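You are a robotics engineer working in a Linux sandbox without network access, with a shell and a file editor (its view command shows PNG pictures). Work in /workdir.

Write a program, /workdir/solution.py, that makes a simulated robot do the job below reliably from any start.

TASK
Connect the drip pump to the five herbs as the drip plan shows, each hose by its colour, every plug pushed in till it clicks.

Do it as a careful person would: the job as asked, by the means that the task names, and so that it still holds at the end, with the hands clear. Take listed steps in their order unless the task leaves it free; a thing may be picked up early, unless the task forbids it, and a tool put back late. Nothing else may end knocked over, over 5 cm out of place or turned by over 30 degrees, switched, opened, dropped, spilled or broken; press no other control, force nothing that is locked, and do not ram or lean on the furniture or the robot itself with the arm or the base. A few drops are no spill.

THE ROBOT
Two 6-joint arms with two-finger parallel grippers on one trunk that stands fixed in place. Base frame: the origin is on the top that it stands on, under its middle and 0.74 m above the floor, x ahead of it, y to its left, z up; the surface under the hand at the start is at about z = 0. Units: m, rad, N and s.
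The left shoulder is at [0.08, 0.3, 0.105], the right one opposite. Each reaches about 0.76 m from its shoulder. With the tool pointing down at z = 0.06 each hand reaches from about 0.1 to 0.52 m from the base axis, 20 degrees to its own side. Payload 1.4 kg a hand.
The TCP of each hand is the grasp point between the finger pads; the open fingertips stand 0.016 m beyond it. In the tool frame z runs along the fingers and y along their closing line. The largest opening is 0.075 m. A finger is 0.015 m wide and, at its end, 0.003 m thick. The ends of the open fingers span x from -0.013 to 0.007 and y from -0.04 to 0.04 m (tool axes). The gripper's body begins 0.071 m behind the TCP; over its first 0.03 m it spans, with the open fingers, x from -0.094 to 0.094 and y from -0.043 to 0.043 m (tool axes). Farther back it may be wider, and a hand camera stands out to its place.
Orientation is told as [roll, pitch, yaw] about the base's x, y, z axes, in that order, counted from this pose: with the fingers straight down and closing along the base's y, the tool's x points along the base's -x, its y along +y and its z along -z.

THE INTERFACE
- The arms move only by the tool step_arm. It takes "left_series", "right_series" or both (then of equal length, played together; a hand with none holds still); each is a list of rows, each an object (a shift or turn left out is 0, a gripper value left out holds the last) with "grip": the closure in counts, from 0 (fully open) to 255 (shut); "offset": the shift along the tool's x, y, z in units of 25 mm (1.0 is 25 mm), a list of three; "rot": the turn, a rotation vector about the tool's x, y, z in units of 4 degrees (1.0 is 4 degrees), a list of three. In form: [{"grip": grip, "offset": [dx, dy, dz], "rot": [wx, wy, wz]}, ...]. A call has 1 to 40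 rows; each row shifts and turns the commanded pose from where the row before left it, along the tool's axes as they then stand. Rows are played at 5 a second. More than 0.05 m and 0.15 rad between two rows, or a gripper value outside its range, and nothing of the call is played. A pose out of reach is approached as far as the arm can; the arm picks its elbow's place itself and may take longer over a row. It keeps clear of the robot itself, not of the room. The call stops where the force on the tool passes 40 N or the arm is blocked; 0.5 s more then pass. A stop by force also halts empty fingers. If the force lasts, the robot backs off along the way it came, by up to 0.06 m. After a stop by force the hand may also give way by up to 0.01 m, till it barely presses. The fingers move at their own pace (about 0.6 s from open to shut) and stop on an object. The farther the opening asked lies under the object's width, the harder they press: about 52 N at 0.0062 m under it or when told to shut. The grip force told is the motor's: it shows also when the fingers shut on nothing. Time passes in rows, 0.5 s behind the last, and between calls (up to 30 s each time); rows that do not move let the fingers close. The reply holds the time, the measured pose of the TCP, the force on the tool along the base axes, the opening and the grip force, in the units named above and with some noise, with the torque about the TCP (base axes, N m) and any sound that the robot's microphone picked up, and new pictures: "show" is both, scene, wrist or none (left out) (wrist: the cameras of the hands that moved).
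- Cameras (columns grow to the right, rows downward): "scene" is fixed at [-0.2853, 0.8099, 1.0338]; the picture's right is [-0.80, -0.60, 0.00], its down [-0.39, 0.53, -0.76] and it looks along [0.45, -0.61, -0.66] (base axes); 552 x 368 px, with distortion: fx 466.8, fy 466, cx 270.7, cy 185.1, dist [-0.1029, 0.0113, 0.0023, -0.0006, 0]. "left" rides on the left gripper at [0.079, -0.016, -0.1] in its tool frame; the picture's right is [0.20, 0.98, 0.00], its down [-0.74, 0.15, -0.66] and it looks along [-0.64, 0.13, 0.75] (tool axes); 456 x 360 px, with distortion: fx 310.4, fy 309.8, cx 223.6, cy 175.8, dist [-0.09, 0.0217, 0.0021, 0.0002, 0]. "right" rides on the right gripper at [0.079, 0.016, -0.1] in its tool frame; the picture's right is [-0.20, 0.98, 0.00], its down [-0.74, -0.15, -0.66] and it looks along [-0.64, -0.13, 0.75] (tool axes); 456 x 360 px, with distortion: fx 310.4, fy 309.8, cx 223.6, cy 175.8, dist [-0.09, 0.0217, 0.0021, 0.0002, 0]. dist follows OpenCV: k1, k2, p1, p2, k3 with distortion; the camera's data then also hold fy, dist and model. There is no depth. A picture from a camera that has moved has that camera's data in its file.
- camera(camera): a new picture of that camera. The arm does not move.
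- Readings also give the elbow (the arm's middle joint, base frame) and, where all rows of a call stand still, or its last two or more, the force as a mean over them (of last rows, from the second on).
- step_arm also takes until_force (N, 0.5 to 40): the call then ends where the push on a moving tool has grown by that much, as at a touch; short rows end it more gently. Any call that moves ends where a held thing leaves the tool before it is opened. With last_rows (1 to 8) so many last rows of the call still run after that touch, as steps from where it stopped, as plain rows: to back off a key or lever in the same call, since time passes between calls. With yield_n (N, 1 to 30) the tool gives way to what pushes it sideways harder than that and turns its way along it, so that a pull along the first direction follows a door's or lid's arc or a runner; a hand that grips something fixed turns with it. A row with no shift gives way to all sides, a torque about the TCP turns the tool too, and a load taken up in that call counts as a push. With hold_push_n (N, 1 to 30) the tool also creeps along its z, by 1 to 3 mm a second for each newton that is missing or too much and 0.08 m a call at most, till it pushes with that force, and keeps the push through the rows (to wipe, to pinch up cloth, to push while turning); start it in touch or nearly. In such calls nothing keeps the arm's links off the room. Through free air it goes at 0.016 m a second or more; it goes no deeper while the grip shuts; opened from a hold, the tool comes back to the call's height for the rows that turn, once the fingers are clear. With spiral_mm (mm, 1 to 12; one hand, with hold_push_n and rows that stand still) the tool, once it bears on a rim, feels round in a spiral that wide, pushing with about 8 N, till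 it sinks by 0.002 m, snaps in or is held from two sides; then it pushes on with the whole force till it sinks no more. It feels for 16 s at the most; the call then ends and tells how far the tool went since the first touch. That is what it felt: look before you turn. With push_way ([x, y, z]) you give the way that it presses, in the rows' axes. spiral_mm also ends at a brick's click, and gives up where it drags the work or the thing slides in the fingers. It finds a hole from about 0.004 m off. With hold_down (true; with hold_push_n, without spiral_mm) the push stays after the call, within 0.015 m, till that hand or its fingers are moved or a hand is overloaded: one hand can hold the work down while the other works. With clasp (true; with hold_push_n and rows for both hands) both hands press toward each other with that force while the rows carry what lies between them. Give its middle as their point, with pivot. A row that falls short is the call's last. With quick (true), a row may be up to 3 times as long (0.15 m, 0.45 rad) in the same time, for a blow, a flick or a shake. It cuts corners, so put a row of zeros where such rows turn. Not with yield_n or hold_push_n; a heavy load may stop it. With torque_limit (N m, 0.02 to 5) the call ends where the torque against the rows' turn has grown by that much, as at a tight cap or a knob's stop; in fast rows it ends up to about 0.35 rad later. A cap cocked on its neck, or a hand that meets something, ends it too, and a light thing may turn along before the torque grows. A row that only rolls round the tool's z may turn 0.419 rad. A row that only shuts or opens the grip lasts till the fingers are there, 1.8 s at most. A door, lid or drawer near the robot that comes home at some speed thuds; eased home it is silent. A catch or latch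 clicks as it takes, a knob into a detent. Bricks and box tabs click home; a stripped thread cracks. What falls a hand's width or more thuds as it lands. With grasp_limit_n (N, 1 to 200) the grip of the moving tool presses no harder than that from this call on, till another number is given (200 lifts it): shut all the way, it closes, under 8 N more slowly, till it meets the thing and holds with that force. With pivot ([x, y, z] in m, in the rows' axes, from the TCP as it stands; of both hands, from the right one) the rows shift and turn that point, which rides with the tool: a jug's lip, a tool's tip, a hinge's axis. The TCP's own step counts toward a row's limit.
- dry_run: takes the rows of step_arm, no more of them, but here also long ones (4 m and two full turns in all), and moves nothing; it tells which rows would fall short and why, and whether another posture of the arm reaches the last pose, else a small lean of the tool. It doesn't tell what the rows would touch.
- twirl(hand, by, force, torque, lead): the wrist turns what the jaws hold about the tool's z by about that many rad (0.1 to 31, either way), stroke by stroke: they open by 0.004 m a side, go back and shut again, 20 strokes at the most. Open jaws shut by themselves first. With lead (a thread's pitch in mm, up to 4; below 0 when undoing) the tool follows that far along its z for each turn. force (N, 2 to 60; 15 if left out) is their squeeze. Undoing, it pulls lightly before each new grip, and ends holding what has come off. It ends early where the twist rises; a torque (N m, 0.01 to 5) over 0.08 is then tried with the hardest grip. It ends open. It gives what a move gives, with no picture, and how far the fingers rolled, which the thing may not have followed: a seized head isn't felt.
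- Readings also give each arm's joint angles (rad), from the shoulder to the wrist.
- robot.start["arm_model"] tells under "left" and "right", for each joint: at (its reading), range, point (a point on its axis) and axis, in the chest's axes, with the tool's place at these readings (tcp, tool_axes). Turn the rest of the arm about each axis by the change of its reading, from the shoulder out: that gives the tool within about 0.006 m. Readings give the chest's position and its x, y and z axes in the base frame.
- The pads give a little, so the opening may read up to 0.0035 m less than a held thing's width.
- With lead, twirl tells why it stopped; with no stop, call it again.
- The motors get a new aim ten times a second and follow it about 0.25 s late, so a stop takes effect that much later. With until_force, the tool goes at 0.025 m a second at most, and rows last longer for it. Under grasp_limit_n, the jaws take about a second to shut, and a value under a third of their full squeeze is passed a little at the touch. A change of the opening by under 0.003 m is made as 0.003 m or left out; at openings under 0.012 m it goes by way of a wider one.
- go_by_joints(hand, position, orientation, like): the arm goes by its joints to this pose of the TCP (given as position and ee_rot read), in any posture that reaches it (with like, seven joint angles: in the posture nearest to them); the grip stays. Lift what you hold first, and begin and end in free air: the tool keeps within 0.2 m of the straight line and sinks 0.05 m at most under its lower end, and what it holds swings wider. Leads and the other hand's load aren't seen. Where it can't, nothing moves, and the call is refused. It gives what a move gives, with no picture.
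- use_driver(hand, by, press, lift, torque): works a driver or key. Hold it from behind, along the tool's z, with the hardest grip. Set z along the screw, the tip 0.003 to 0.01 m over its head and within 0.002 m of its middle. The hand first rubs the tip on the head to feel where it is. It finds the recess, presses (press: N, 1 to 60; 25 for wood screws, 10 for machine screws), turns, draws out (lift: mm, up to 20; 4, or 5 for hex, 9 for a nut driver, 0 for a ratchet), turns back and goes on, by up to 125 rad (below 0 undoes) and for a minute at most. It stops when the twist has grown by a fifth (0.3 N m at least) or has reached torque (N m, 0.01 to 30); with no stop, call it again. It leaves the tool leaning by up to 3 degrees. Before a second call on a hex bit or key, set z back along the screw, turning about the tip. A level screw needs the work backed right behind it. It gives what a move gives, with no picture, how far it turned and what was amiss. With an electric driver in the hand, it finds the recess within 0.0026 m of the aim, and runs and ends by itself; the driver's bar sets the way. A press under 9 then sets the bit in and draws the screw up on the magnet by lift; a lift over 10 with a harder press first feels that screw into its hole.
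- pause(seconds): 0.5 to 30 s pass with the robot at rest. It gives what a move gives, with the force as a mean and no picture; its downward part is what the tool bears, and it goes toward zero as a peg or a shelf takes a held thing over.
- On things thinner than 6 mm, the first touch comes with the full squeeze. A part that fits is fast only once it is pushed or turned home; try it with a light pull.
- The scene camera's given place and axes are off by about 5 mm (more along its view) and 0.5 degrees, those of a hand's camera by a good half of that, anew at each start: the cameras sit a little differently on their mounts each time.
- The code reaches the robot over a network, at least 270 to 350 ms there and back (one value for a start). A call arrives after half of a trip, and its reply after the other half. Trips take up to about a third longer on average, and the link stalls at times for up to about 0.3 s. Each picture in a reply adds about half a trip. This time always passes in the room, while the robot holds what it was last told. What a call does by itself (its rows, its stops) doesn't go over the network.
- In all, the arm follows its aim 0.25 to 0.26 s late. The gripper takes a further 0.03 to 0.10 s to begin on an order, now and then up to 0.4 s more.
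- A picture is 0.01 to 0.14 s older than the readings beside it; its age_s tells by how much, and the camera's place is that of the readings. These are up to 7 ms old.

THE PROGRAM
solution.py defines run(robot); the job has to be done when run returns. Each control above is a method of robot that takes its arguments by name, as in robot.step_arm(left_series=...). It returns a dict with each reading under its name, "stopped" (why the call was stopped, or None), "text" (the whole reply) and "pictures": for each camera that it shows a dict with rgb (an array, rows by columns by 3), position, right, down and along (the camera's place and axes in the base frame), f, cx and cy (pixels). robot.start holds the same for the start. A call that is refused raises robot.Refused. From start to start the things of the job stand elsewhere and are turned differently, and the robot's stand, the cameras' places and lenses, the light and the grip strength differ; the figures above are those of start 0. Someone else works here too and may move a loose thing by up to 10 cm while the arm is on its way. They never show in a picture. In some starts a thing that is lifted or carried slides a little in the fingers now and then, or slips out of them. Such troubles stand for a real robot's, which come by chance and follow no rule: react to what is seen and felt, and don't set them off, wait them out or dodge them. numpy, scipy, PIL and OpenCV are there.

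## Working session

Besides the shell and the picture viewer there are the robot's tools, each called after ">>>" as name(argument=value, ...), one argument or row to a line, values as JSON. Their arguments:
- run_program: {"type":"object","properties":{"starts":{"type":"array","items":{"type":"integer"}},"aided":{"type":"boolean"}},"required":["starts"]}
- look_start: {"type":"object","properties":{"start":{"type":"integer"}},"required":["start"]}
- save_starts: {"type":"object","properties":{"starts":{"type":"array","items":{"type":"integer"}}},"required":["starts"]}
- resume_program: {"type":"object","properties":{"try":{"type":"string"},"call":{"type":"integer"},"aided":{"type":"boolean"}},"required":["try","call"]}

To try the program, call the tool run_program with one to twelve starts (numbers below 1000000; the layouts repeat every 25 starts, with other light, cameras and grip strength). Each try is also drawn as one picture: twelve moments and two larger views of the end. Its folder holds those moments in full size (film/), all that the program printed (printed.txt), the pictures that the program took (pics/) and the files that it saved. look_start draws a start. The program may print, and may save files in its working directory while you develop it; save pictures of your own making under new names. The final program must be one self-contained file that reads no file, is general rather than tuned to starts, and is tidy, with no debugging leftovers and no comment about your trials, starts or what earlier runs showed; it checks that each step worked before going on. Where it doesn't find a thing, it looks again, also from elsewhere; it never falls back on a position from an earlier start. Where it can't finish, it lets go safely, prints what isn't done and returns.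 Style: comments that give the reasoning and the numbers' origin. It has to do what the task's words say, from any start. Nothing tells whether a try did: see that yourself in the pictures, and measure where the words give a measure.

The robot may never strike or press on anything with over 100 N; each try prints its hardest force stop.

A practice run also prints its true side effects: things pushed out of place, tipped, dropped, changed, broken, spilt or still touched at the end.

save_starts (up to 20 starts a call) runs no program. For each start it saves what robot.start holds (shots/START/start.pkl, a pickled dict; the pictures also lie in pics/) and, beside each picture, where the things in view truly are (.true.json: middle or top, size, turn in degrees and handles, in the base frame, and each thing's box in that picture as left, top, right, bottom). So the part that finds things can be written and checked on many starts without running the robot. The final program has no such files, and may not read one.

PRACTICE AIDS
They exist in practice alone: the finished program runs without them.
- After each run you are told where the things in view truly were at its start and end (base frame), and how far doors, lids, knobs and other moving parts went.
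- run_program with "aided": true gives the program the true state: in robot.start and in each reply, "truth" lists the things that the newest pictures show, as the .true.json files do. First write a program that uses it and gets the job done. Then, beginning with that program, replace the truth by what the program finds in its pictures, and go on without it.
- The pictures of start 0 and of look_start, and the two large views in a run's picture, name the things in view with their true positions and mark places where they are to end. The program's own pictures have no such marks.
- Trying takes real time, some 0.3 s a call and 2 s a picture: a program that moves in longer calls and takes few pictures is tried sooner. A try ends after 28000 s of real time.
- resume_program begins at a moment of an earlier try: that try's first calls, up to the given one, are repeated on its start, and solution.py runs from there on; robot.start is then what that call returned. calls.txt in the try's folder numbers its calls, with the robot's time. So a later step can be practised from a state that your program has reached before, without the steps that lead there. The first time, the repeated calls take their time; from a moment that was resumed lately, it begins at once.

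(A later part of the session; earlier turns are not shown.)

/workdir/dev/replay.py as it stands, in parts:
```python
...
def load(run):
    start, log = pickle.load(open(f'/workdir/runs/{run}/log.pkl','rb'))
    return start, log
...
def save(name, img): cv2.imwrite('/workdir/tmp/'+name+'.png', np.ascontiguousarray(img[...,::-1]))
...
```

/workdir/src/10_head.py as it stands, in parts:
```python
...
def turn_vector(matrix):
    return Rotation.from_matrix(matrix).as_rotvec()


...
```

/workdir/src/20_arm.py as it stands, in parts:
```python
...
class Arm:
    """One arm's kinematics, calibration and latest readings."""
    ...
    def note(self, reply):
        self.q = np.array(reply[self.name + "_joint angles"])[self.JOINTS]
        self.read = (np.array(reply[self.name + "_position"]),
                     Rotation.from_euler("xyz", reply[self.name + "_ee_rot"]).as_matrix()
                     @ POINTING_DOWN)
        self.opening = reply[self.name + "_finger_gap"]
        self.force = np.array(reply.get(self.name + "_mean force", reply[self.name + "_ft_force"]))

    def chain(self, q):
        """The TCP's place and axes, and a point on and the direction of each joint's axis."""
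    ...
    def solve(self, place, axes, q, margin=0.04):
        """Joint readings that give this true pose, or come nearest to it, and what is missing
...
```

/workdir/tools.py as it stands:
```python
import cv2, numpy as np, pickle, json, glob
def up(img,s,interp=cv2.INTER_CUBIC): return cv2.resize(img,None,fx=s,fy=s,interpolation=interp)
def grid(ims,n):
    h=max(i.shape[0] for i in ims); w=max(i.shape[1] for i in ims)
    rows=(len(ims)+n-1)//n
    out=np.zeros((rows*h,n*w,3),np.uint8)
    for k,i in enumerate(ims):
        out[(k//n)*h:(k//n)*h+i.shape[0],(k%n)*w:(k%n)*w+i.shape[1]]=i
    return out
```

```bash
cd /workdir && cat src/40_calib.py src/50_motion.py
```

```text
# ---------------------------------------------------------------------------- calibration

class Adjustment:
    """Fits the arms' calibrations and the panel's place to the plugs and sockets seen in many
    views. The plugs fix the table's plane, the sockets' spacing fixes the scale, and the open
    fingertips tie each camera to its hand."""

    def __init__(self, arms, views, panel):
        self.arms, self.views, self.panel = arms, views, panel
        self.rings = [find_rings(view) for view in views]
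        self.tips = [find_fingertips(view) if view.opening > 0.07 else None for view in views]
        self.ring_marks = [(np.zeros(0, int), np.zeros((0, 2))) for _ in views]
        self.plug_marks = [[] for _ in views]
        self.plugs = []
        seen = [(i, plug) for i, view in enumerate(views) for colour in COLOURS
                for plug in find_plugs(view, colour, Panel(panel.middle[0] + 0.05, 0, 0))
                if plug.whole and plug.barrel > 0.7 and plug.range < 0.55]
        # Uncalibrated views agree within 0.12 m, and a hose's two ends lie far wider apart.
        for i, plug in sorted(seen, key=lambda item: item[1].range):
            same = [k for k, other in enumerate(self.plugs) if other.colour == plug.colour
                    and np.linalg.norm(other.place - plug.place) < 0.12]
            if not same:
                self.plugs.append(plug)
            self.plug_marks[i].append((same[0] if same else len(self.plugs) - 1, plug.pixel))

    def match_rings(self):
        """Place the row of sockets by vote, then name each ring seen."""
        hits = [view.hit(rings, SOCKET_Z * UP) for view, rings in zip(self.views, self.rings) if len(rings)]
        if sum(map(len, hits)) < 12:
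            raise Trouble("too few sockets were seen")
        x = np.median(np.vstack(hits)[:, 0])
        best = None
        for yaw in np.radians(np.arange(-12, 12.1, 1.5)):
            panel = Panel(x, 0, yaw)
            points = np.vstack([view.hit(rings, panel.middle, panel.inward)
                                for view, rings in zip(self.views, self.rings) if len(rings)])
            along = (points[np.abs(points[:, 2] - SOCKET_Z) < 0.02] - panel.middle) @ panel.left
            for shift in np.arange(-0.2, 0.2, 0.003):
                off = np.abs(along[:, None] - shift - SOCKETS).min(axis=1)
                votes = np.maximum(1 - off / 0.015, 0).sum()
                if best is None or votes > best[0]:
                    best = (votes, Panel(*(panel.middle + shift * panel.left)[:2], yaw))
        self.panel = best[1]
        self.name_rings(0.018)

    def name_rings(self, tolerance):
        sockets = self.panel.socket(slice(None))
        for i, (view, rings) in enumerate(zip(self.views, self.rings)):
            if len(rings):
                points = view.hit(rings, self.panel.middle, self.panel.inward)
                off = np.linalg.norm(points[:, None] - sockets, axis=2)
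                near = off.min(axis=1) < tolerance
                self.ring_marks[i] = (off.argmin(axis=1)[near], rings[near])

    def fit(self, *losses):
        """Returns the median error in pixels of each arm's views."""
        size = len(Arm.PRIOR)
        count = size * len(self.arms)
        prior = np.r_[np.tile(Arm.PRIOR, len(self.arms)), self.panel.middle[:2],
                      self.panel.yaw, np.ravel([[*plug.place[:2], BARREL_R] for plug in self.plugs])]
        # A plug may lie on another hose, so its height is only nearly known.
        spread = np.r_[np.tile(Arm.SPREAD, len(self.arms)), 0.1, 0.1, 0.1,
                       np.tile([0.2, 0.2, 0.0006], len(self.plugs))]
        values = prior.copy()
        values[:count] = np.concatenate([arm.calibration for arm in self.arms])
        posed = {}

        def errors(values):
            sockets = Panel(*values[count:count + 3]).socket(slice(None))
            plugs = values[count + 3:].reshape(-1, 3)
            result = []
            for view, marks, (names, rings), tips in zip(self.views, self.plug_marks, self.ring_marks,
                                                         self.tips):
                calibration = values[size * self.arms.index(view.arm):][:size]
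                if posed.get(view) != calibration.tobytes():
                    posed[view] = calibration.tobytes()
                    view.calibrate(calibration)
                points = [sockets[names]] + [plugs[k] for k, _ in marks]
                pixels = [rings] + [pixel for _, pixel in marks]
                if tips is not None:
                    points.append(view.tool[0] + FINGERTIPS @ view.tool[1].T)
                    pixels.append(tips)
                result.append((view.project(np.vstack(points)) - np.vstack(pixels)).ravel())
            return result

        # Marks are good to half a pixel; the robust loss drops a plug that was moved meanwhile.
        for loss in losses:
            values = least_squares(lambda v: np.r_[np.concatenate(errors(v)) / 0.5, (v - prior) / spread],
                                   values, x_scale=np.minimum(spread, 0.01), loss=loss, f_scale=2.5,
                                   max_nfev=15, ftol=1e-4).x
        for k, arm in enumerate(self.arms):
            arm.calibration = values[size * k:size * (k + 1)]
        self.panel = Panel(*values[count:count + 3])
        for plug, place in zip(self.plugs, values[count + 3:].reshape(-1, 3)):
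            plug.place = place
        left = errors(values)
        return [np.median(np.abs(np.concatenate([e for e, view in zip(left, self.views) if view.arm is arm])))
                for arm in self.arms]

    def run(self):
        self.fit("linear", "soft_l1", "cauchy")
        self.match_rings()
        self.fit("soft_l1", "cauchy")
        self.name_rings(0.005)
        return self.fit("cauchy")


# ---------------------------------------------------------------------------- motion

OPEN, SHUT = 0, 255


def grip_for(opening):
    return int(round(255 * (1 - opening / 0.075)))


class Rig:
    """Moves the arms through true poses, clear of the table and the panel, and takes pictures."""

    def __init__(self, robot):
        self.robot = robot
        self.arms = [Arm(robot.start, name) for name in ("left", "right")]
        self.panel = Panel(0.41, 0.0, 0.0)      # a cautious bound until it has been seen
        self.reply = robot.start
        self.log = []  #DBG

    def other(self, arm):
        return self.arms[1 - self.arms.index(arm)]

    def take(self, reply):
        self.reply = reply
        for arm in self.arms:
            arm.note(reply)
        self.log.append(dict(reply, aims=[a.aim for a in self.arms], cals=[a.calibration.copy() for a in self.arms], tabs=[a.table_colour for a in self.arms], panel=(*self.panel.middle[:2], self.panel.yaw), tag=getattr(self, "tag", "")))  #DBG
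        return reply

    @staticmethod
    def rows(start, poses, step):
        """Rows that lead from a commanded pose through read poses, in steps of at most step."""
        rows = []
        place, axes = start
        for goal, goal_axes in poses:
            rotation = turn_vector(axes.T @ goal_axes)
            count = int(max(np.linalg.norm(goal - place) / step, np.linalg.norm(rotation) / 0.14)) + 1
            for _ in range(count):
                rows.append({"offset": (axes.T @ (goal - place) / count / 0.025).tolist(),
                             "rot": (rotation / count / np.radians(4)).tolist()})
                axes = axes @ turn(rotation / count)
            place = goal
        return rows

    def play(self, arm, poses, grip=None, rest=0, look=False, step=0.045, **options):
        """Command read poses; rest adds rows that stand still. Returns a View if look is set."""
        rows = self.rows(arm.aim, poses, step) + [{} for _ in range(rest)] or [{}]
        if grip is not None:
            rows[0]["grip"] = grip
        if poses:
            arm.aim = poses[-1]
        while rows:
            now, rows = rows[:40], rows[40:]
            reply = self.take(self.robot.step_arm(**{arm.name + "_series": now}, **options,
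                                                  show="wrist" if look and not rows else "none"))
            if reply["stopped"]:
                print("   stopped:", reply["stopped"])  #DBG
                arm.aim = arm.read
                break
        return self.look(arm) if look else None

    def look(self, arm):
        if arm.name not in self.reply["pictures"]:
            picture = self.robot.camera(camera=arm.name)["pictures"][arm.name]
            self.reply = dict(self.reply, pictures={arm.name: picture})
            self.take(self.reply)  #DBG
        return View(self.reply["pictures"][arm.name], arm)

    def clearance(self, arm, q, opening=0.03):
        """The hand's least distances from the panel and the arms' feet, and from the table."""
        points = arm.outline(q, opening)
        feet = min(np.maximum(np.linalg.norm(points[:, :2] - a.points[0, :2], axis=1) - 0.06,
                              points[:, 2] - 0.16).min() for a in self.arms)
        return min(self.panel.clearance(points).min(), feet), points[:, 2].min()

    def line(self, arm, q, place, axes, spacing=0.02):
        """Joint readings along a straight line from posture q to a true pose."""
        start, start_axes = arm.true_pose(q)
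        rotation = turn_vector(axes @ start_axes.T)
        count = int(max(np.linalg.norm(place - start) / spacing, np.linalg.norm(rotation) / 0.13)) + 1
        path = []
        for share in np.arange(1, count + 1) / count:
            q, _ = arm.solve(start + share * (place - start), turn(share * rotation) @ start_axes, q)
            path.append(q)
        return path

    def follow(self, arm, path, **options):
        return self.play(arm, [arm.chain(q)[:2] for q in path], **options)

    def slide(self, arm, place, axes, **options):
        """A straight move to a true pose."""
        return self.follow(arm, self.line(arm, arm.q, place, axes, spacing=0.04), **options)

    def settle(self, arm, place, axes, tolerance=0.0007, look=False, **options):
        """A straight move, then corrections by the readings, as the soft joints stop short."""
        self.slide(arm, place, axes, rest=1, **options)
        for _ in range(4):
            now, now_axes = arm.pose
            miss, twist = place - now, turn_vector(axes @ now_axes.T)
            print("      settle", np.round(miss * 1000, 1), np.round(np.degrees(twist), 1), np.round(arm.force))  #DBG
            if np.linalg.norm(miss) < tolerance or np.linalg.norm(miss) > 0.01:
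                break
            self.play(arm, [(arm.aim[0] + 0.8 * miss, turn(0.5 * twist) @ arm.aim[1])], rest=1)
        return self.look(arm) if look else None

    def sweep(self, arm, start, goal, straight):
        """Postures from start to goal, by the joints; with straight, the TCP keeps to a line."""
        ends = arm.true_pose(start)[0], arm.true_pose(goal)[0]
        count = int(max(np.abs(goal - start).max() / 0.12, np.linalg.norm(ends[1] - ends[0]) / 0.04)) + 1
        path = []
        for share in np.arange(1, count + 1) / count:
            q = start + share * (goal - start)
            if straight:
                q, _ = arm.solve(ends[0] + share * (ends[1] - ends[0]), arm.true_pose(q)[1], q)
            path.append(q)
        return path

    def raised(self, arm, q, height):
        """The posture near q with the hand at least that high, and well back from the panel."""
        place, axes = arm.true_pose(q)
        points = arm.outline(q, 0.03)
        shift = (max(0.0, height - points[:, 2].min()) * UP
                 - max(0.0, 0.035 - self.panel.clearance(points).min()) * self.panel.inward)
        return arm.solve(place + shift, axes, q)[0]

    def route(self, arm, goal, height=0.07):
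        """A path to a posture: up and back from the panel, across at that height, then down."""
        first, last = self.raised(arm, arm.q, height), self.raised(arm, goal, height)
        middle = arm.reach(np.array([0.26, 0.2 * arm.side, 0.15]), hand_axes(0, np.radians(25)))[0]
        for stops, straight in (([], True), ([], False), ([middle], False)):
            stops = [first] + stops + [last]
            across = [q for a, b in zip(stops, stops[1:]) for q in self.sweep(arm, a, b, straight)]
            room = np.array([self.clearance(arm, q) for q in across])
            if room[:, 0].min() > 0.012 and room[:, 1].min() > height - 0.02:
                break
        path = self.sweep(arm, arm.q, first, True) + across + self.sweep(arm, last, goal, True)
        return [q for before, q in zip([arm.q] + path, path) if np.abs(q - before).max() > 1e-3] or [goal]

    def travel(self, arm, goal, height=0.07, **options):
        view = self.follow(arm, self.route(arm, goal, height), **options)
        if np.linalg.norm(arm.read[0] - arm.aim[0]) > 0.015:
            print("   travel fell short", arm.name, np.round(arm.read[0] - arm.aim[0], 3), self.reply["text"][-150:])  #DBG
        return view
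```

```bash
cd /workdir && cat dev/t_survey.py dev/t2.py dev/t3.py dev/replay.py dev/pics.py
```

```text
SURVEY = [(0.2, 0.2, 0.12, -50, 6), (0.2, 0.3, 0.1, -30, 0), (0.22, 0.36, 0.08, 17, 0),
          (0.20, 0.30, 0.15, 10, 15), (0.32, 0.30, 0.08, 0, 40), (0.26, 0.20, 0.13, -35, 15),
          (0.17, 0.12, 0.19, -65, 20), (0.26, -0.04, 0.08, -60, 38), (0.26, 0.0, 0.14, -5, 20),
          (0.32, 0.04, 0.08, 0, 40), (0.22, 0.04, 0.14, 45, 12), (0.27, 0.27, 0.10, 55, 30)]

def park(rig, arm):
    rig.travel(arm, arm.reach(np.array([0.2, 0.45 * arm.side, 0.16]), hand_axes(0.7 * arm.side, 0.45))[0])

def survey(rig):
    for arm in rig.arms:
        rig.slide(arm, np.array([0.27, 0.28 * arm.side, 0.16]), hand_axes(0, np.radians(12)))
    park(rig, rig.arms[1])
    views = []
    for arm in rig.arms:
        mine = []
        rig.tag = 'survey'
        for i, (x, y, z, yaw, tilt) in enumerate(SURVEY):
            q, miss = arm.reach(np.array([x, y * arm.side, z]), hand_axes(np.radians(yaw) * arm.side, np.radians(tilt)))
            mine.append(rig.travel(arm, q, rest=2, look=True, grip=OPEN if i < 3 else SHUT))
        arm.table_colour = np.median([c for c in (v.table_colour() for v in mine) if c is not None], axis=0)
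        views += mine
        rig.tag = 'x'
        park(rig, arm)
    adj = Adjustment(rig.arms, views, rig.panel)
    print('fit', np.round(adj.run(), 2), 'panel', adj.panel.middle, adj.panel.yaw)
    rig.panel = adj.panel
    return adj

class Grasp:
    def __init__(self, tilt=TILT, roll=0.0, reverse=False):
        self.tilt, self.roll, self.reverse = tilt, roll, reverse
        up, forward = np.array([-np.sin(tilt), 0, -np.cos(tilt)]), np.array([-np.cos(tilt), 0, np.sin(tilt)])
        depth = (BARREL_R - 0.0015 * (roll == 0) - 0.011 * abs(np.sin(roll))) / np.cos(roll)
        self.seat = np.array([0.007, 0, 0.016]) + depth * up + 0.007 * np.cos(2 * tilt) * forward
        self.axis = -forward if reverse else forward

    def pose(self, place, yaw):
        axes = hand_axes(yaw + np.pi * self.reverse, self.tilt, self.roll)
        return place - axes @ self.seat, axes

def show(p): return '%s %s yaw %.1f pitch %.1f m %s' % (p.colour, np.round(p.place * 1000, 1), np.degrees(p.yaw), np.degrees(p.pitch), np.round([p.barrel, p.pin, p.collar], 2))

def pick(rig, arm, plug, grasp):
    place, axes = grasp.pose(plug.place, plug.yaw)
    back = -heading(plug.yaw + np.pi * grasp.reverse)
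    q, miss = arm.reach(place + 0.055 * UP + 0.02 * back, axes)
    print('pick', arm.name, show(plug), 'miss', miss)
    rig.tag = 'hover1'
    v1 = rig.travel(arm, q, grip=grip_for(0.03), rest=2, look=True)
    plug = min(find_plugs(v1, plug.colour, rig.panel), key=lambda p: np.linalg.norm(p.place - plug.place))
    print('  seen', show(plug))
    place, axes = grasp.pose(plug.place, plug.yaw)
    rig.tag = 'hover2'
    v2 = rig.settle(arm, place + 0.022 * UP, axes, look=True)
    plug = fit_plug([v1, v2], plug, np.array([0.005, 0.005, 0.003, 0.15, 0.1]))
    print('  fit ', show(plug))
    place, axes = grasp.pose(plug.place, plug.yaw)
    rig.tag = 'down'
    rig.settle(arm, place, axes, look=True)
    rig.tag = 'shut'
    rig.play(arm, [], grip=SHUT, rest=1, look=True)
    print('  gap', arm.opening)
    now, now_axes = arm.pose
    seat, axis = now_axes.T @ (plug.place - now), now_axes.T @ plug.axis
    print('  seat', np.round(seat * 1000, 1), np.round(grasp.seat * 1000, 1))
    rig.tag = 'lifted'
    rig.slide(arm, place + 0.06 * UP, axes, rest=1, look=True)
    return plug

def insert(rig, arm, grasp, index):
    panel = rig.panel
    target = panel.socket(index)
    place, axes = grasp.pose(target - (PIN_END + 0.012) * panel.inward, panel.yaw)
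    q, miss = arm.reach(place, axes)
    rig.tag = 'pre'
    rig.travel(arm, q, rest=1, look=True)
    rig.tag = 'low'
    view = rig.settle(arm, place - 0.012 * UP + 0.005 * arm.side * panel.left, axes, look=True)
    rings = find_rings(view)
    if len(rings):
        pts = view.hit(rings, panel.middle, panel.inward)
        off = np.array([min(p - panel.socket(slice(None)), key=np.linalg.norm) for p in pts])
        print('  rings', np.round(off * 1000, 1).tolist())
        good = np.linalg.norm(off, axis=1) < 0.008
        if good.any():
            target = target + np.median(off[good], axis=0)
    place, axes = grasp.pose(target - (PIN_END + 0.005) * panel.inward, panel.yaw)
    rig.tag = 'aligned'
    rig.settle(arm, place, axes, look=True)
    rig.tag = 'pushed'
    rig.play(arm, [], rest=3, look=True, hold_push_n=25, spiral_mm=4, push_way=grasp.axis.tolist())
    now, now_axes = arm.pose
    print('  pushed', np.round((now + now_axes @ grasp.seat - target) * 1000, 1), np.round(arm.force), arm.opening)
    print('  ', [l for l in rig.reply['text'].split('\n') if not l.startswith(('left', 'right', 'chest'))])
    arm.aim = arm.read
    rig.tag = 'opened'
    rig.play(arm, [], grip=grip_for(0.028), rest=2, look=True)
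    print('  opened', np.round((arm.pose[0] - now) * 1000, 1), np.round(arm.force))
    rig.tag = 'away'
    rig.slide(arm, now + 0.035 * UP - 0.015 * panel.inward, now_axes, rest=1, look=True)
    print('  away', np.round((arm.read[0] - arm.aim[0]) * 1000, 1))
    rig.take(rig.robot.step_arm(left_series=[{}], show='scene'))

def run(robot):
    rig = Rig(robot)
    try:
        adj = survey(rig)
        L, R = rig.arms
        for colour, side, arm, index in (('white', 1, R, 3), ('green', -1, L, 4), ('yellow', 1, R, 1)):
            plug = [p for p in adj.plugs if p.colour == colour and p.place[1] * side > 0][0]
            g = Grasp()
            pick(rig, arm, plug, g)
            insert(rig, arm, g, index)
            park(rig, arm)
    finally:
        pickle.dump((robot.start, rig.log), open('log.pkl', 'wb'))
def restore(robot, run, call=-1):
    start, log = pickle.load(open(f'/workdir/runs/{run}/log.pkl', 'rb'))
    class R: pass
    R.start = start
    rig = Rig(R); rig.robot = robot
    for a, c, t in zip(rig.arms, log[call]['cals'], log[call]['tabs']):
        a.calibration, a.table_colour = c, t
        a.note(robot.start); a.aim = a.read
    rig.panel = Panel(*log[call]['panel']); rig.start = start
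    return rig
def run(robot):
    rig = restore(robot, '008_start0')
    L, R = rig.arms
    rig.tag = 'side'
    for x, y, z, yaw, tilt in ((0.36, 0.06, 0.09, -75, 30), (0.365, 0.05, 0.09, -90, 5), (0.365, 0.0, 0.10, -90, 0)):
        q, miss = L.reach(np.array([x, y, z]), hand_axes(np.radians(yaw), np.radians(tilt)))
        print(miss, rig.clearance(L, q))
        rig.travel(L, q, grip=OPEN, rest=2, look=True)
    pickle.dump((rig.start, rig.log), open('log.pkl', 'wb'))
import os
os.environ['OMP_NUM_THREADS']='1'
import glob, pickle, numpy as np, cv2
exec(''.join(open(f).read() for f in sorted(glob.glob('/workdir/src/[1-9]*.py'))))
from tools import up, grid
def load(run):
    start, log = pickle.load(open(f'/workdir/runs/{run}/log.pkl','rb'))
    return start, log
def view_of(start, r, name, cal=None, tab=None):
    arm = Arm(start, name); k = 0 if name=='left' else 1
    arm.note(r); arm.calibration = r['cals'][k] if cal is None else cal[k]
    arm.table_colour = r['tabs'][k] if tab is None else tab[k]
    return View(r['pictures'][name], arm)
def save(name, img): cv2.imwrite('/workdir/tmp/'+name+'.png', np.ascontiguousarray(img[...,::-1]))
def draw_plug(v, im, p, s, origin, col=(255,0,255)):
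    along, radius, angle = plug_outline()
    sw=np.cross(p.axis,v.place-p.place); sw/=np.linalg.norm(sw)
    out=np.outer(np.cos(angle),np.cross(sw,p.axis))+np.outer(np.sin(angle),sw)
    for u in v.project(np.vstack([p.place+np.outer(along,p.axis)+out*radius[:,None],p.place+PIN_END*p.axis])):
        cv2.circle(im,tuple(np.round((u-origin+0.5)*s-0.5).astype(int)),1,col,-1)
def draw_ring(v, im, c, P, s, origin, col=(0,255,255)):
    a=np.radians(np.arange(0,360,20))
    for r in (0.0085,0.0035):
        for u in v.project(c+r*(np.outer(np.cos(a),P.left)+np.outer(np.sin(a),UP))):
            cv2.circle(im,tuple(np.round((u-origin+0.5)*s-0.5).astype(int)),1,col,-1)
def crop_at(v, pt, w=55, h=50, s=3.5):
    c=np.clip(v.project(pt)[0].astype(int),[w,h],[v.width-w,v.height-h])
    im=v.rgb[c[1]-h:c[1]+h,c[0]-w:c[0]+w]
    return up(np.clip(255*(im/v.arm.table_colour*0.55)**0.8,0,255).astype(np.uint8),s), c-[w,h]
def label(im,t):
    im=np.ascontiguousarray(im[::-1,::-1]); cv2.putText(im,t,(5,15),0,0.5,(255,255,0),1); return im
np.set_printoptions(suppress=True,linewidth=200)
exec(open('/workdir/dev/replay.py').read())
import sys
run=sys.argv[1]; tags=sys.argv[2].split(','); n=int(sys.argv[3]) if len(sys.argv)>3 else 4
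sel=eval('slice(%s)'%sys.argv[4]) if len(sys.argv)>4 else slice(None)
start,log=load(run)
ims=[]
for i,r in enumerate(log):
    for name,p in r['pictures'].items():
        if r['tag'] in tags and name!='scene':
            im=np.ascontiguousarray(p['rgb'][::-1,::-1])
            cv2.putText(im,f"{i} {r['tag']} {name[0]}",(5,15),0,0.5,(255,255,0),1); ims.append(im)
ims=ims[sel]
print(len(ims)); save('p',grid(ims,n))
```

View /workdir/start0/pics/000_scene.png

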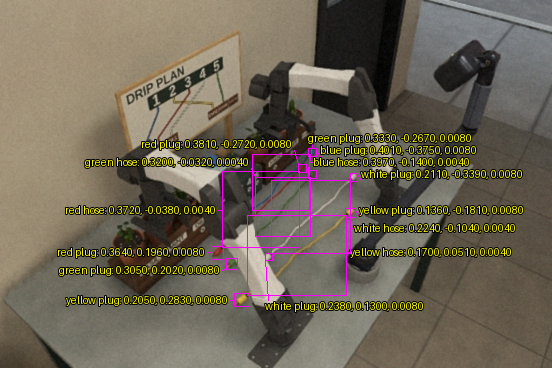

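```bash
cd /workdir && cat tools.py tmp/e.py; python tmp/e.py | head -80; cat runs/008_start0/calls.txt | tail -70; ls shots/0 shots/0/pics
```

```text
import cv2, numpy as np, pickle, json, glob
def up(img,s,interp=cv2.INTER_CUBIC): return cv2.resize(img,None,fx=s,fy=s,interpolation=interp)
def grid(ims,n):
    h=max(i.shape[0] for i in ims); w=max(i.shape[1] for i in ims)
    rows=(len(ims)+n-1)//n
    out=np.zeros((rows*h,n*w,3),np.uint8)
    for k,i in enumerate(ims):
        out[(k//n)*h:(k//n)*h+i.shape[0],(k%n)*w:(k%n)*w+i.shape[1]]=i
    return out
import json,glob,numpy as np
for s in range(25):
    T={}
    for f in glob.glob(f'shots/{s}/pics/*.true.json'):
        d=json.load(open(f)); d=d if isinstance(d,list) else d.get('things',d)
        for t in d: T[(t['name'],tuple(t['centre']))]=t
    out=[]
    for c in ['blue','yellow','red','white','green']:
        H=[t for k,t in T.items() if k[0]==c+' hose']; P=[t for k,t in T.items() if k[0]==c+' plug']
        s_=c[0].upper()+':'
        for p in sorted(P,key=lambda p:-p['centre'][1]):
            pc=np.array(p['centre'])
            if H:
                e=min(H[0]['corners'],key=lambda e:np.linalg.norm(pc-e)); a=pc-e; yaw=np.degrees(np.arctan2(a[1],a[0]))
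            else: yaw=np.nan
            s_+='(%3.0f,%4.0f%s|%.0f)'%(pc[0]*1000,pc[1]*1000,'' if pc[2]<.0095 else ',z%.0f'%(pc[2]*1000),yaw)
        if len(P)<2 and H: s_+='h%.0f'%(H[0]['centre'][0]*1000)
        out.append(s_)
    print(s,' '.join(out))
0 B:(401,-375|-90)h397 Y:(205, 283|79)(136,-181|-98) R:(364, 196|93)(381,-272|-90) W:(238, 130|85)(211,-339|-93) G:(305, 202|95)(333,-267|-85)
1 B:(273, 145|90)(346,-316|-74) Y:(257, 364|71)( 91, -75|-112) R:(374, 171|82)(273,-286|-106) W:(234,-224|-79)h197 G:(308, 315|90)(411,-137|-65)
2 B:(346, 353|95)(422,-110|-82) Y:(149,-236|-93)h159 R:(304,-290,z10|-101)h324 W:(256, 240|95)(371,-214|-68) G:(320, 255|82)h299
3 B:(293, 268|87)(286,-201|-93) Y:(225, 275|80)(139,-187|-100) R:(381, 297|85)(265,-148|-124) W:(226,  82|85)(194,-386|-93) G:(374,-332|-79)h338
4 B:(188,  25,z13|139)(350,-391|-90) Y:(172, 299|93)(187,-170|-90) R:(384, 235|87)(365,-234|-93) W:(198,-324|-93)h208 G:(277,-323|-79)h268
5 B:(318, 379|90)(328, -90|-90) Y:(179, 325|87)(141,-143|-93) R:(367, 294|90)(384,-175|-90) W:(240, 204|87)(218,-265|-93) G:(350, 190|74)(277,-273|-93)
6 B:(273, 178|93)(292,-291|-87) Y:(165, 326|90)(153,-143|-93) R:(365, 199|98)(372,-269|-93) W:(208, 133|98)(257,-333|-85) G:(280, 299|98)(417,-147|-68)
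7 B:(345, 289|85)(415,-172|-74) Y:(194, 317|85)(149,-150|-95) R:(417, 178|82)(357,-287|-98) W:(216, 153|101)(303,-308|-77) G:(244, 223|95)(335,-236|-71)
8 B:(361, 136|90)(346,-333|-93) Y:(297, 374|74)(182, -80|-103) R:(405, 240|90)(406,-229|-90) W:(342,  84|54)(243,-361|-87) G:(232, 223|101)(300,-241|-82)
9 B:(402, 419|87)h387 Y:(156, 403|95)h176 R:(336, 234|93)h346 W:h240 G:(302, 279|87)h292
10 B:(306, 217|80)h280 Y:(293, 333|77)(173,-120|-104) R:(386, 304|90)(392,-165|-87) W:(231, 312|82)(241,-155|-85) G:(347, 329|82)(290,-136|-98)
11 B:(263, 238|90)(272,-230|-90) Y:(156, 199|90)(150,-270|-90) R:(364, 313|93)(379,-156|-90) W:(172, 349|98)(238,-116|-82) G:(282, 332|93)(312,-136|-85)
12 B:(259, 116|87)(244,-353|-93) Y:(366, 159|90)(290,-301|-103) R:(383, 281|93)(388,-188|-87) W:(244, 312|87)(225,-156|-93) G:(307, 192|85)(408,-256|-59)
13 B:(278,  95|103)(395,-359|-77) Y:(190,-250|-87)h182 R:(371, 218|90)(393,-250|-87) W:(262, 306|87)(240,-163|-93) G:(364, 345|85)(308,-121|-98)
14 B:(365,-327|-62)h294 Y:(138, 151|93)(166,-317|-85) R:(367, 250|87)(468,-138,z123|-35) W:(252, 225|77)(140,-230|-109) G:(388, 165|82)(277,-289|-111)
15 B:(288, -17|87)(272,-486|-93) Y:(224, 256|85)(178,-211|-95) R:(403,  39|87)(380,-429|-93) W:(245,  52|87)(283,-415|-79) G:(319,-342|-98)h350
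16 B:(230, 310|95)(276,-156|-85) Y:(124, 196|95)(177,-270|-82) R:(353, 349|93)(371,-119|-87) W:(285, 309|85)(218,-154|-93) G:(339, 271|87)(323,-198|-90)
17 B:(281, 182|90)(285,-287|-90) Y:(153,-130|-93)h159 R:(397,  98|90)(358,-369|-95) W:(241, 121|87)h228 G:(331, 309|98)(401,-155|-82)
18 B:(245, 186|90)(345,-268|-72) Y:(121, 240|98)(174,-226|-82) R:(332, 178|95)(382,-288|-85) W:(285, 152|79)(260,-315|-87) G:(272, 277|103)(232,-176|-118)
19 B:(256, 478|101)(335,  15|-79) Y:(136, 312|95)(191,-153|-82) R:(348, 335|95)(334,-127|-107) W:(338, 402|85)(228, -53|-107) G:(403, 245|79)(335,-218|-101)
20 B:(388, 318|73)(256,-129|-114) Y:(146, 129|101)(169,-337|-95) R:(389, 227|87)(364,-241|-93) W:(217,-204|-85)h204 G:(319, 286|98)(334,-180|-85)
21 B:(265, 137|93)(271,-332|-90) Y:(192,  71|87)h188 R:(419,  46|68)(275,-398|-98) W:(333, 245|95)(389,-221|-82) G:(406, 102|90)(404,-367|-93)
22 B:(369, 236|87)(326,-232|-95) Y:(311, 398|60)(176, -40|-87) R:(360, 441|87)(317, -26|-93) W:(244, 337|95)(235,-130|-98) G:(302, 311|90)h305
23 B:(420, 104|93)(350,-358|-106) Y:(206, 352|85)(161,-114|-95) R:(385, 193,z10|101)(363,-265|-109) W:(235, 118|93)(249,-351|-87) G:(319, 159|90)(397,-301|-77)
24 B:(279, 154|90)(267,-315|-90) Y:(274, 344|72)(151,-109|-106) R:(371, 286|93)(386,-182|-87) W:(302, 139|60)(162,-303|-98) G:(396, 203|90)(398,-266|-90)
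56 139.0 s camera
57 149.7 s step_arm
58 151.3 s step_arm
59 152.7 s step_arm
60 153.9 s step_arm
61 158.0 s step_arm
62 163.1 s step_arm
63 164.9 s step_arm
64 166.1 s step_arm
65 167.3 s step_arm
66 168.6 s step_arm
67 170.0 s step_arm
68 170.3 s camera
69 171.9 s step_arm
70 173.2 s step_arm
71 174.4 s step_arm
72 175.6 s step_arm
73 176.9 s step_arm
74 177.3 s camera
75 178.7 s step_arm
76 180.3 s step_arm
77 185.4 s step_arm
78 186.7 s step_arm
79 188.0 s step_arm
80 189.3 s step_arm
81 189.7 s camera
82 191.2 s step_arm
83 192.5 s step_arm
84 193.8 s step_arm
85 195.0 s step_arm
86 196.2 s step_arm
87 196.6 s camera
88 206.8 s step_arm
89 208.3 s step_arm
90 209.9 s step_arm
91 211.1 s step_arm
92 215.6 s step_arm
93 222.7 s step_arm
94 224.5 s step_arm
95 225.7 s step_arm
96 227.0 s step_arm
97 228.2 s step_arm
98 229.6 s step_arm
99 229.9 s camera
100 231.4 s step_arm
101 232.7 s step_arm
102 234.0 s step_arm
103 235.2 s step_arm
104 236.5 s step_arm
105 236.9 s camera
106 238.3 s step_arm
107 239.8 s step_arm
108 244.6 s step_arm
109 246.1 s step_arm
110 247.4 s step_arm
111 248.6 s step_arm
112 249.9 s step_arm
113 251.1 s step_arm
114 251.5 s camera
115 252.9 s step_arm
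116 254.2 s step_arm
117 255.4 s step_arm
118 256.8 s step_arm
119 258.1 s step_arm
120 258.4 s camera
121 264.7 s step_arm
122 266.3 s step_arm
123 267.7 s step_arm
124 268.9 s step_arm
125 273.3 s step_arm
shots/0:
pics
start.pkl

shots/0/pics:
000_left.json
000_left.png
000_left.true.json
000_right.json
000_right.png
000_right.true.json
000_scene.json
000_scene.png
000_scene.true.json
```

```bash
cd /workdir && python dev/pics.py 007_start0 survey 4 0,12 && cp tmp/p.png tmp/p1.png && python - <<'E'
exec(open('/workdir/dev/replay.py').read())
ims=[]
for run in ('007_start0','007_start3','007_start14'):
    start,log=load(run)
    for r in log:
        if r['tag']=='plan':
            for n,p in r['pictures'].items():
                ims.append(np.ascontiguousarray(p['rgb'][::-1,::-1]))
print(len(ims)); save('p2',grid(ims,2))
E
```

```text
0Traceback (most recent call last):
  File "/workdir/dev/pics.py", line 13, in <module>
    print(len(ims)); save('p',grid(ims,n))
                              ~~~~^^^^^^^
  File "/workdir/tools.py", line 4, in grid
    h=max(i.shape[0] for i in ims); w=max(i.shape[1] for i in ims)
ValueError: max() iterable argument is empty
```

```bash
cd /workdir && python dev/pics.py 008_start0 survey 4 0,12 && cp tmp/p.png tmp/p1.png ; python - <<'E'
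exec(open('/workdir/dev/replay.py').read())
ims=[]
for run in ('007_start0','007_start3','007_start14'):
    start,log=load(run)
    print(set(r['tag'] for r in log))
    for r in log:
        if r['tag']=='plan':
            for n,p in r['pictures'].items():
                ims.append(np.ascontiguousarray(p['rgb'][::-1,::-1]))
print(len(ims)); save('p2',grid(ims,2))
E
```

```text
12
{'', 'plan'}
{'', 'plan'}
{'', 'plan'}
6
```

View /workdir/tmp/p1.png

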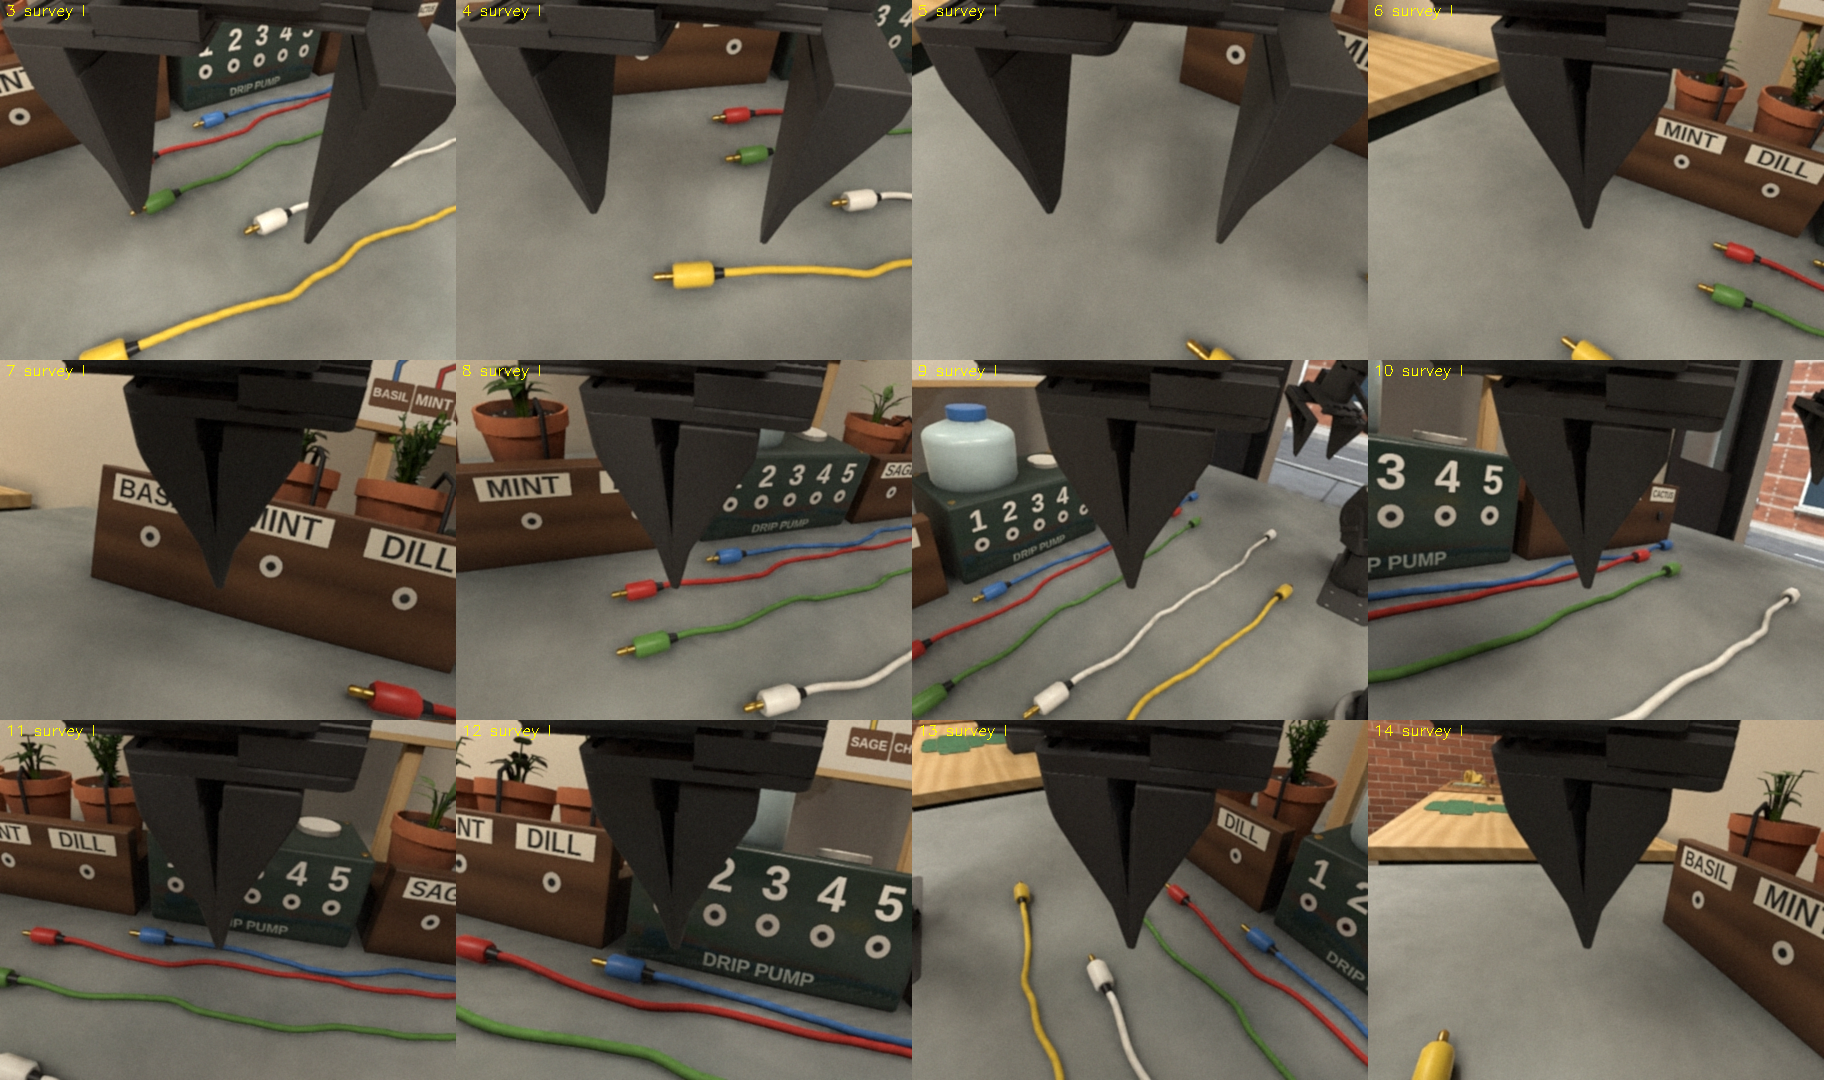

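View /workdir/tmp/p2.png

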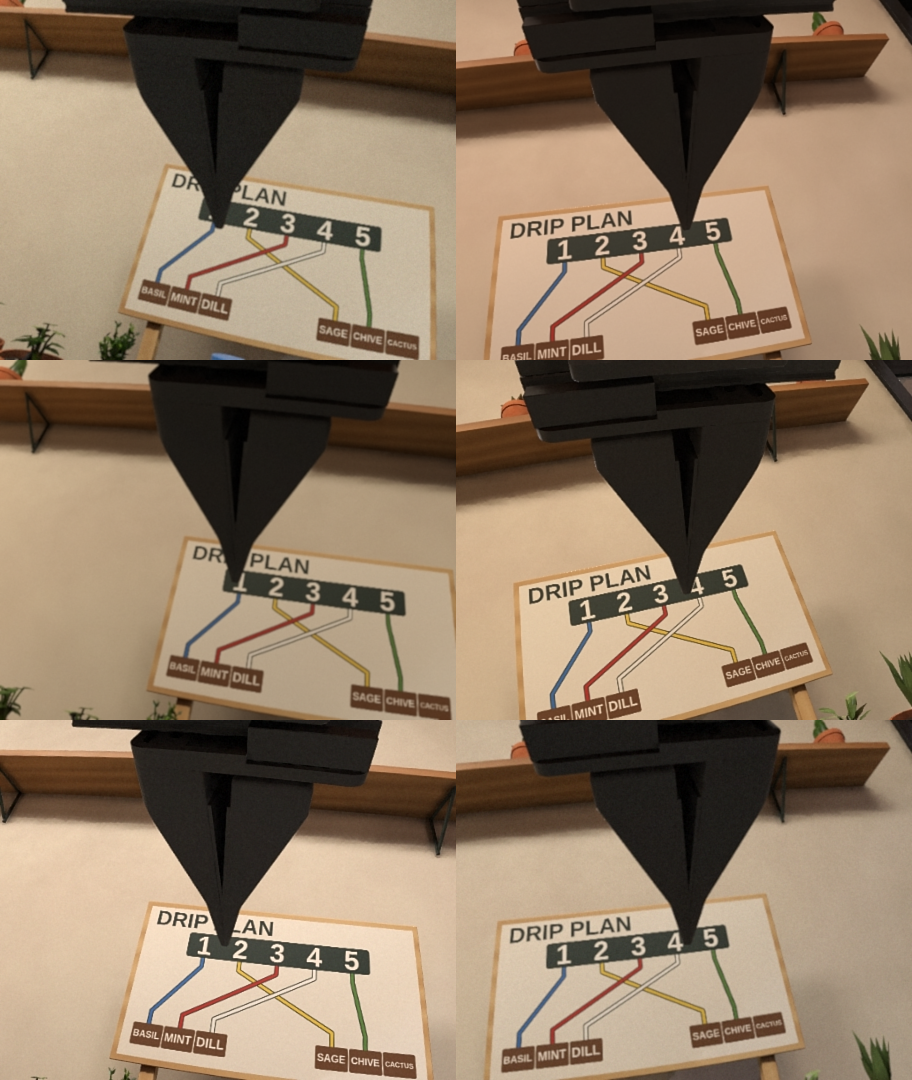

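```bash
cd /workdir && cat > tmp/lag.py <<'E'
exec(open('/workdir/dev/replay.py').read())
for run in ('008_start0','007_start3','007_start14'):
    start,log=load(run)
    for k,name in enumerate(('left','right')):
        arm=Arm(start,name); L=[];D=[]
        for r in log:
            arm.note(r)
            p,A,pts,dirs=arm.chain(arm.q)
            J=np.vstack([np.cross(dirs,p-pts).T,dirs.T])
            aim=r['aims'][k]
            lag=np.linalg.solve(J,np.r_[aim[0]-arm.read[0],turn_vector(aim[1]@arm.read[1].T)])
            d=np.r_[arm.read[0]-p,turn_vector(arm.read[1]@A.T)]
            if np.abs(lag).max()<0.05: L.append(lag);D.append(d)
        L=np.array(L)*1000;D=np.array(D)*1000
        print(run,name,len(L),'lag p10',np.round(np.percentile(L,8,axis=0),1),'p90',np.round(np.percentile(L,92,axis=0),1),'| model diff',np.round(D.mean(0),2),np.round(D.std(0),2))
print(log[5]['text'])
E
python tmp/lag.py; head -32 runs/008_start0/calls.txt | tail -8; python - <<'E'
import pickle
s,log=pickle.load(open('/workdir/runs/008_start0/log.pkl','rb'))
print([(i+1,r['tag'],r['time']) for i,r in enumerate(log)][24:32]); print(s['arm_model']['left'])
E
```

```text
008_start0 left 86 lag p10 [  2.   -7.8  -6.4 -16.1  -3.  -13.3] p90 [ 9.   5.5 26.1  5.4 19.3  6.6] | model diff [-0.1   0.35  0.13  0.47 -0.52 -0.14] [0.2  0.23 0.29 0.92 0.64 0.93]
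008_start0 right 123 lag p10 [-12.4  -4.3 -21.  -15.2 -11.  -18.2] p90 [14.8 10.1  7.4 22.8  9.6 12.3] | model diff [-0.06  0.31  0.05 -0.22 -0.47  0.1 ] [0.24 0.19 0.33 0.93 0.99 1.02]
007_start3 left 32 lag p10 [ -9.9  -3.4 -10.4  -8.5 -12.4 -17.6] p90 [ 3.3  5.2  3.6 10.2 11.1 11.7] | model diff [ 0.19  0.04  0.1  -0.07 -0.65  0.16] [0.21 0.15 0.17 0.68 0.99 0.68]
007_start3 right 32 lag p10 [ -5.5  -0.3  -6.8 -12.7 -11.3 -15.6] p90 [ 2.7 10.6  2.7 10.2 10.   4.5] | model diff [ 0.09 -0.04  0.17 -0.14  0.1  -0.38] [0.16 0.16 0.24 0.9  1.   0.94]
007_start14 left 32 lag p10 [ -5.2  -5.4  -3.8 -18.1  -8.8 -18.3] p90 [ 8.1  1.2  3.9  7.4  9.8 15.6] | model diff [-0.03 -0.13  0.09  0.33 -0.54  0.52] [0.14 0.21 0.16 1.01 1.   0.48]
007_start14 right 32 lag p10 [-17.9 -10.6   0.8 -22.3 -17.6 -19.7] p90 [ 5.1  1.8 16.8  6.5  9.6  8.3] | model diff [-0.16  0.15 -0.02  0.78  0.43  0.21] [0.16 0.21 0.3  1.1  1.15 0.79]
time: 14.6
left_position: [0.2197, 0.3593, 0.08]
left_ee_rot: [0.002, 0.001, 0.288]
left_ft_force: [0.9, 0.3, 1.7]
left_mean force: [0.29, -0.04, 1.64]
left_ft_torque: [-0.01, 0.03, -0.06]
left_finger_gap: 0.075
left_grasp_force: 0.1
left_joint angles: [-0.34, -0.204, 0.0, 2.187, 1.161, 1.573, -0.052]
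left_elbow: [0.028, 0.2892, 0.364]
right_position: [0.2015, -0.4493, 0.1615]
right_ee_rot: [-0.009, -0.454, -0.703]
right_ft_force: [1.1, -0.5, 2.0]
right_mean force: [1.01, -0.44, 1.96]
right_ft_torque: [0.05, 0.06, -0.04]
right_finger_gap: 0.0743
right_grasp_force: 0.0
right_joint angles: [-0.826, -0.494, 0.0, 2.066, 1.115, 1.525, -0.11]
right_elbow: [-0.0111, -0.223, 0.338]
left joints allow a turn about the tool's z of: [2.094, -2.269]
chest position: [0.0, 0.0001, 0.1049]
chest axes: [[1.0, 0.0, 0.0], [0.0, 1.0, 0.0], [0.0, 0.0, 1.0]]
25 72.9 s step_arm
26 75.5 s step_arm
27 78.8 s step_arm
28 81.4 s step_arm
29 84.8 s step_arm
30 104.2 s step_arm
31 106.0 s step_arm
32 107.2 s step_arm
[(25, 'survey', 72.9), (26, 'survey', 75.5), (27, 'survey', 78.8), (28, 'survey', 81.4), (29, 'x', 84.8), (30, 'hover1', 104.2), (31, 'hover2', 106.0), (32, 'hover2', 107.2)]
{'at': [0.00593, 0.44454, 0.0, 1.17618, 1.51337, 1.56434, 0.01257], 'range': [[-2.58309, 3.01942], [-1.53589, 2.05949], [0.0, 0.0], [0.03491, 3.05433], [-1.53589, 1.53589], [0.03491, 3.10669], [-2.05949, 2.05949]], 'point': [[0.06, 0.3, -0.0408], [0.08, 0.2998, 0.0001], [0.08, 0.2998, 0.0001], [0.1936, 0.2991, 0.2384], [0.4413, 0.2976, 0.286], [0.4813, 0.2974, 0.2123], [0.4421, 0.2975, 0.1767]], 'axis': [[-0.0002, 0.0002, -1.0], [0.006, 1.0, 0.0002], [0.0, 0.0, 0.0], [0.006, 1.0, 0.0002], [0.006, 1.0, 0.0002], [1.0, -0.006, 0.0073], [-0.0073, 0.0064, 1.0]], 'slides': [False, False, False, False, False, False, False], 'tcp': [0.399, 0.2963, 0.0454], 'tool_axes': [[-1.0, -0.0066, -0.0072], [-0.0066, 1.0, -0.0064], [0.0073, -0.0064, -1.0]]}
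```

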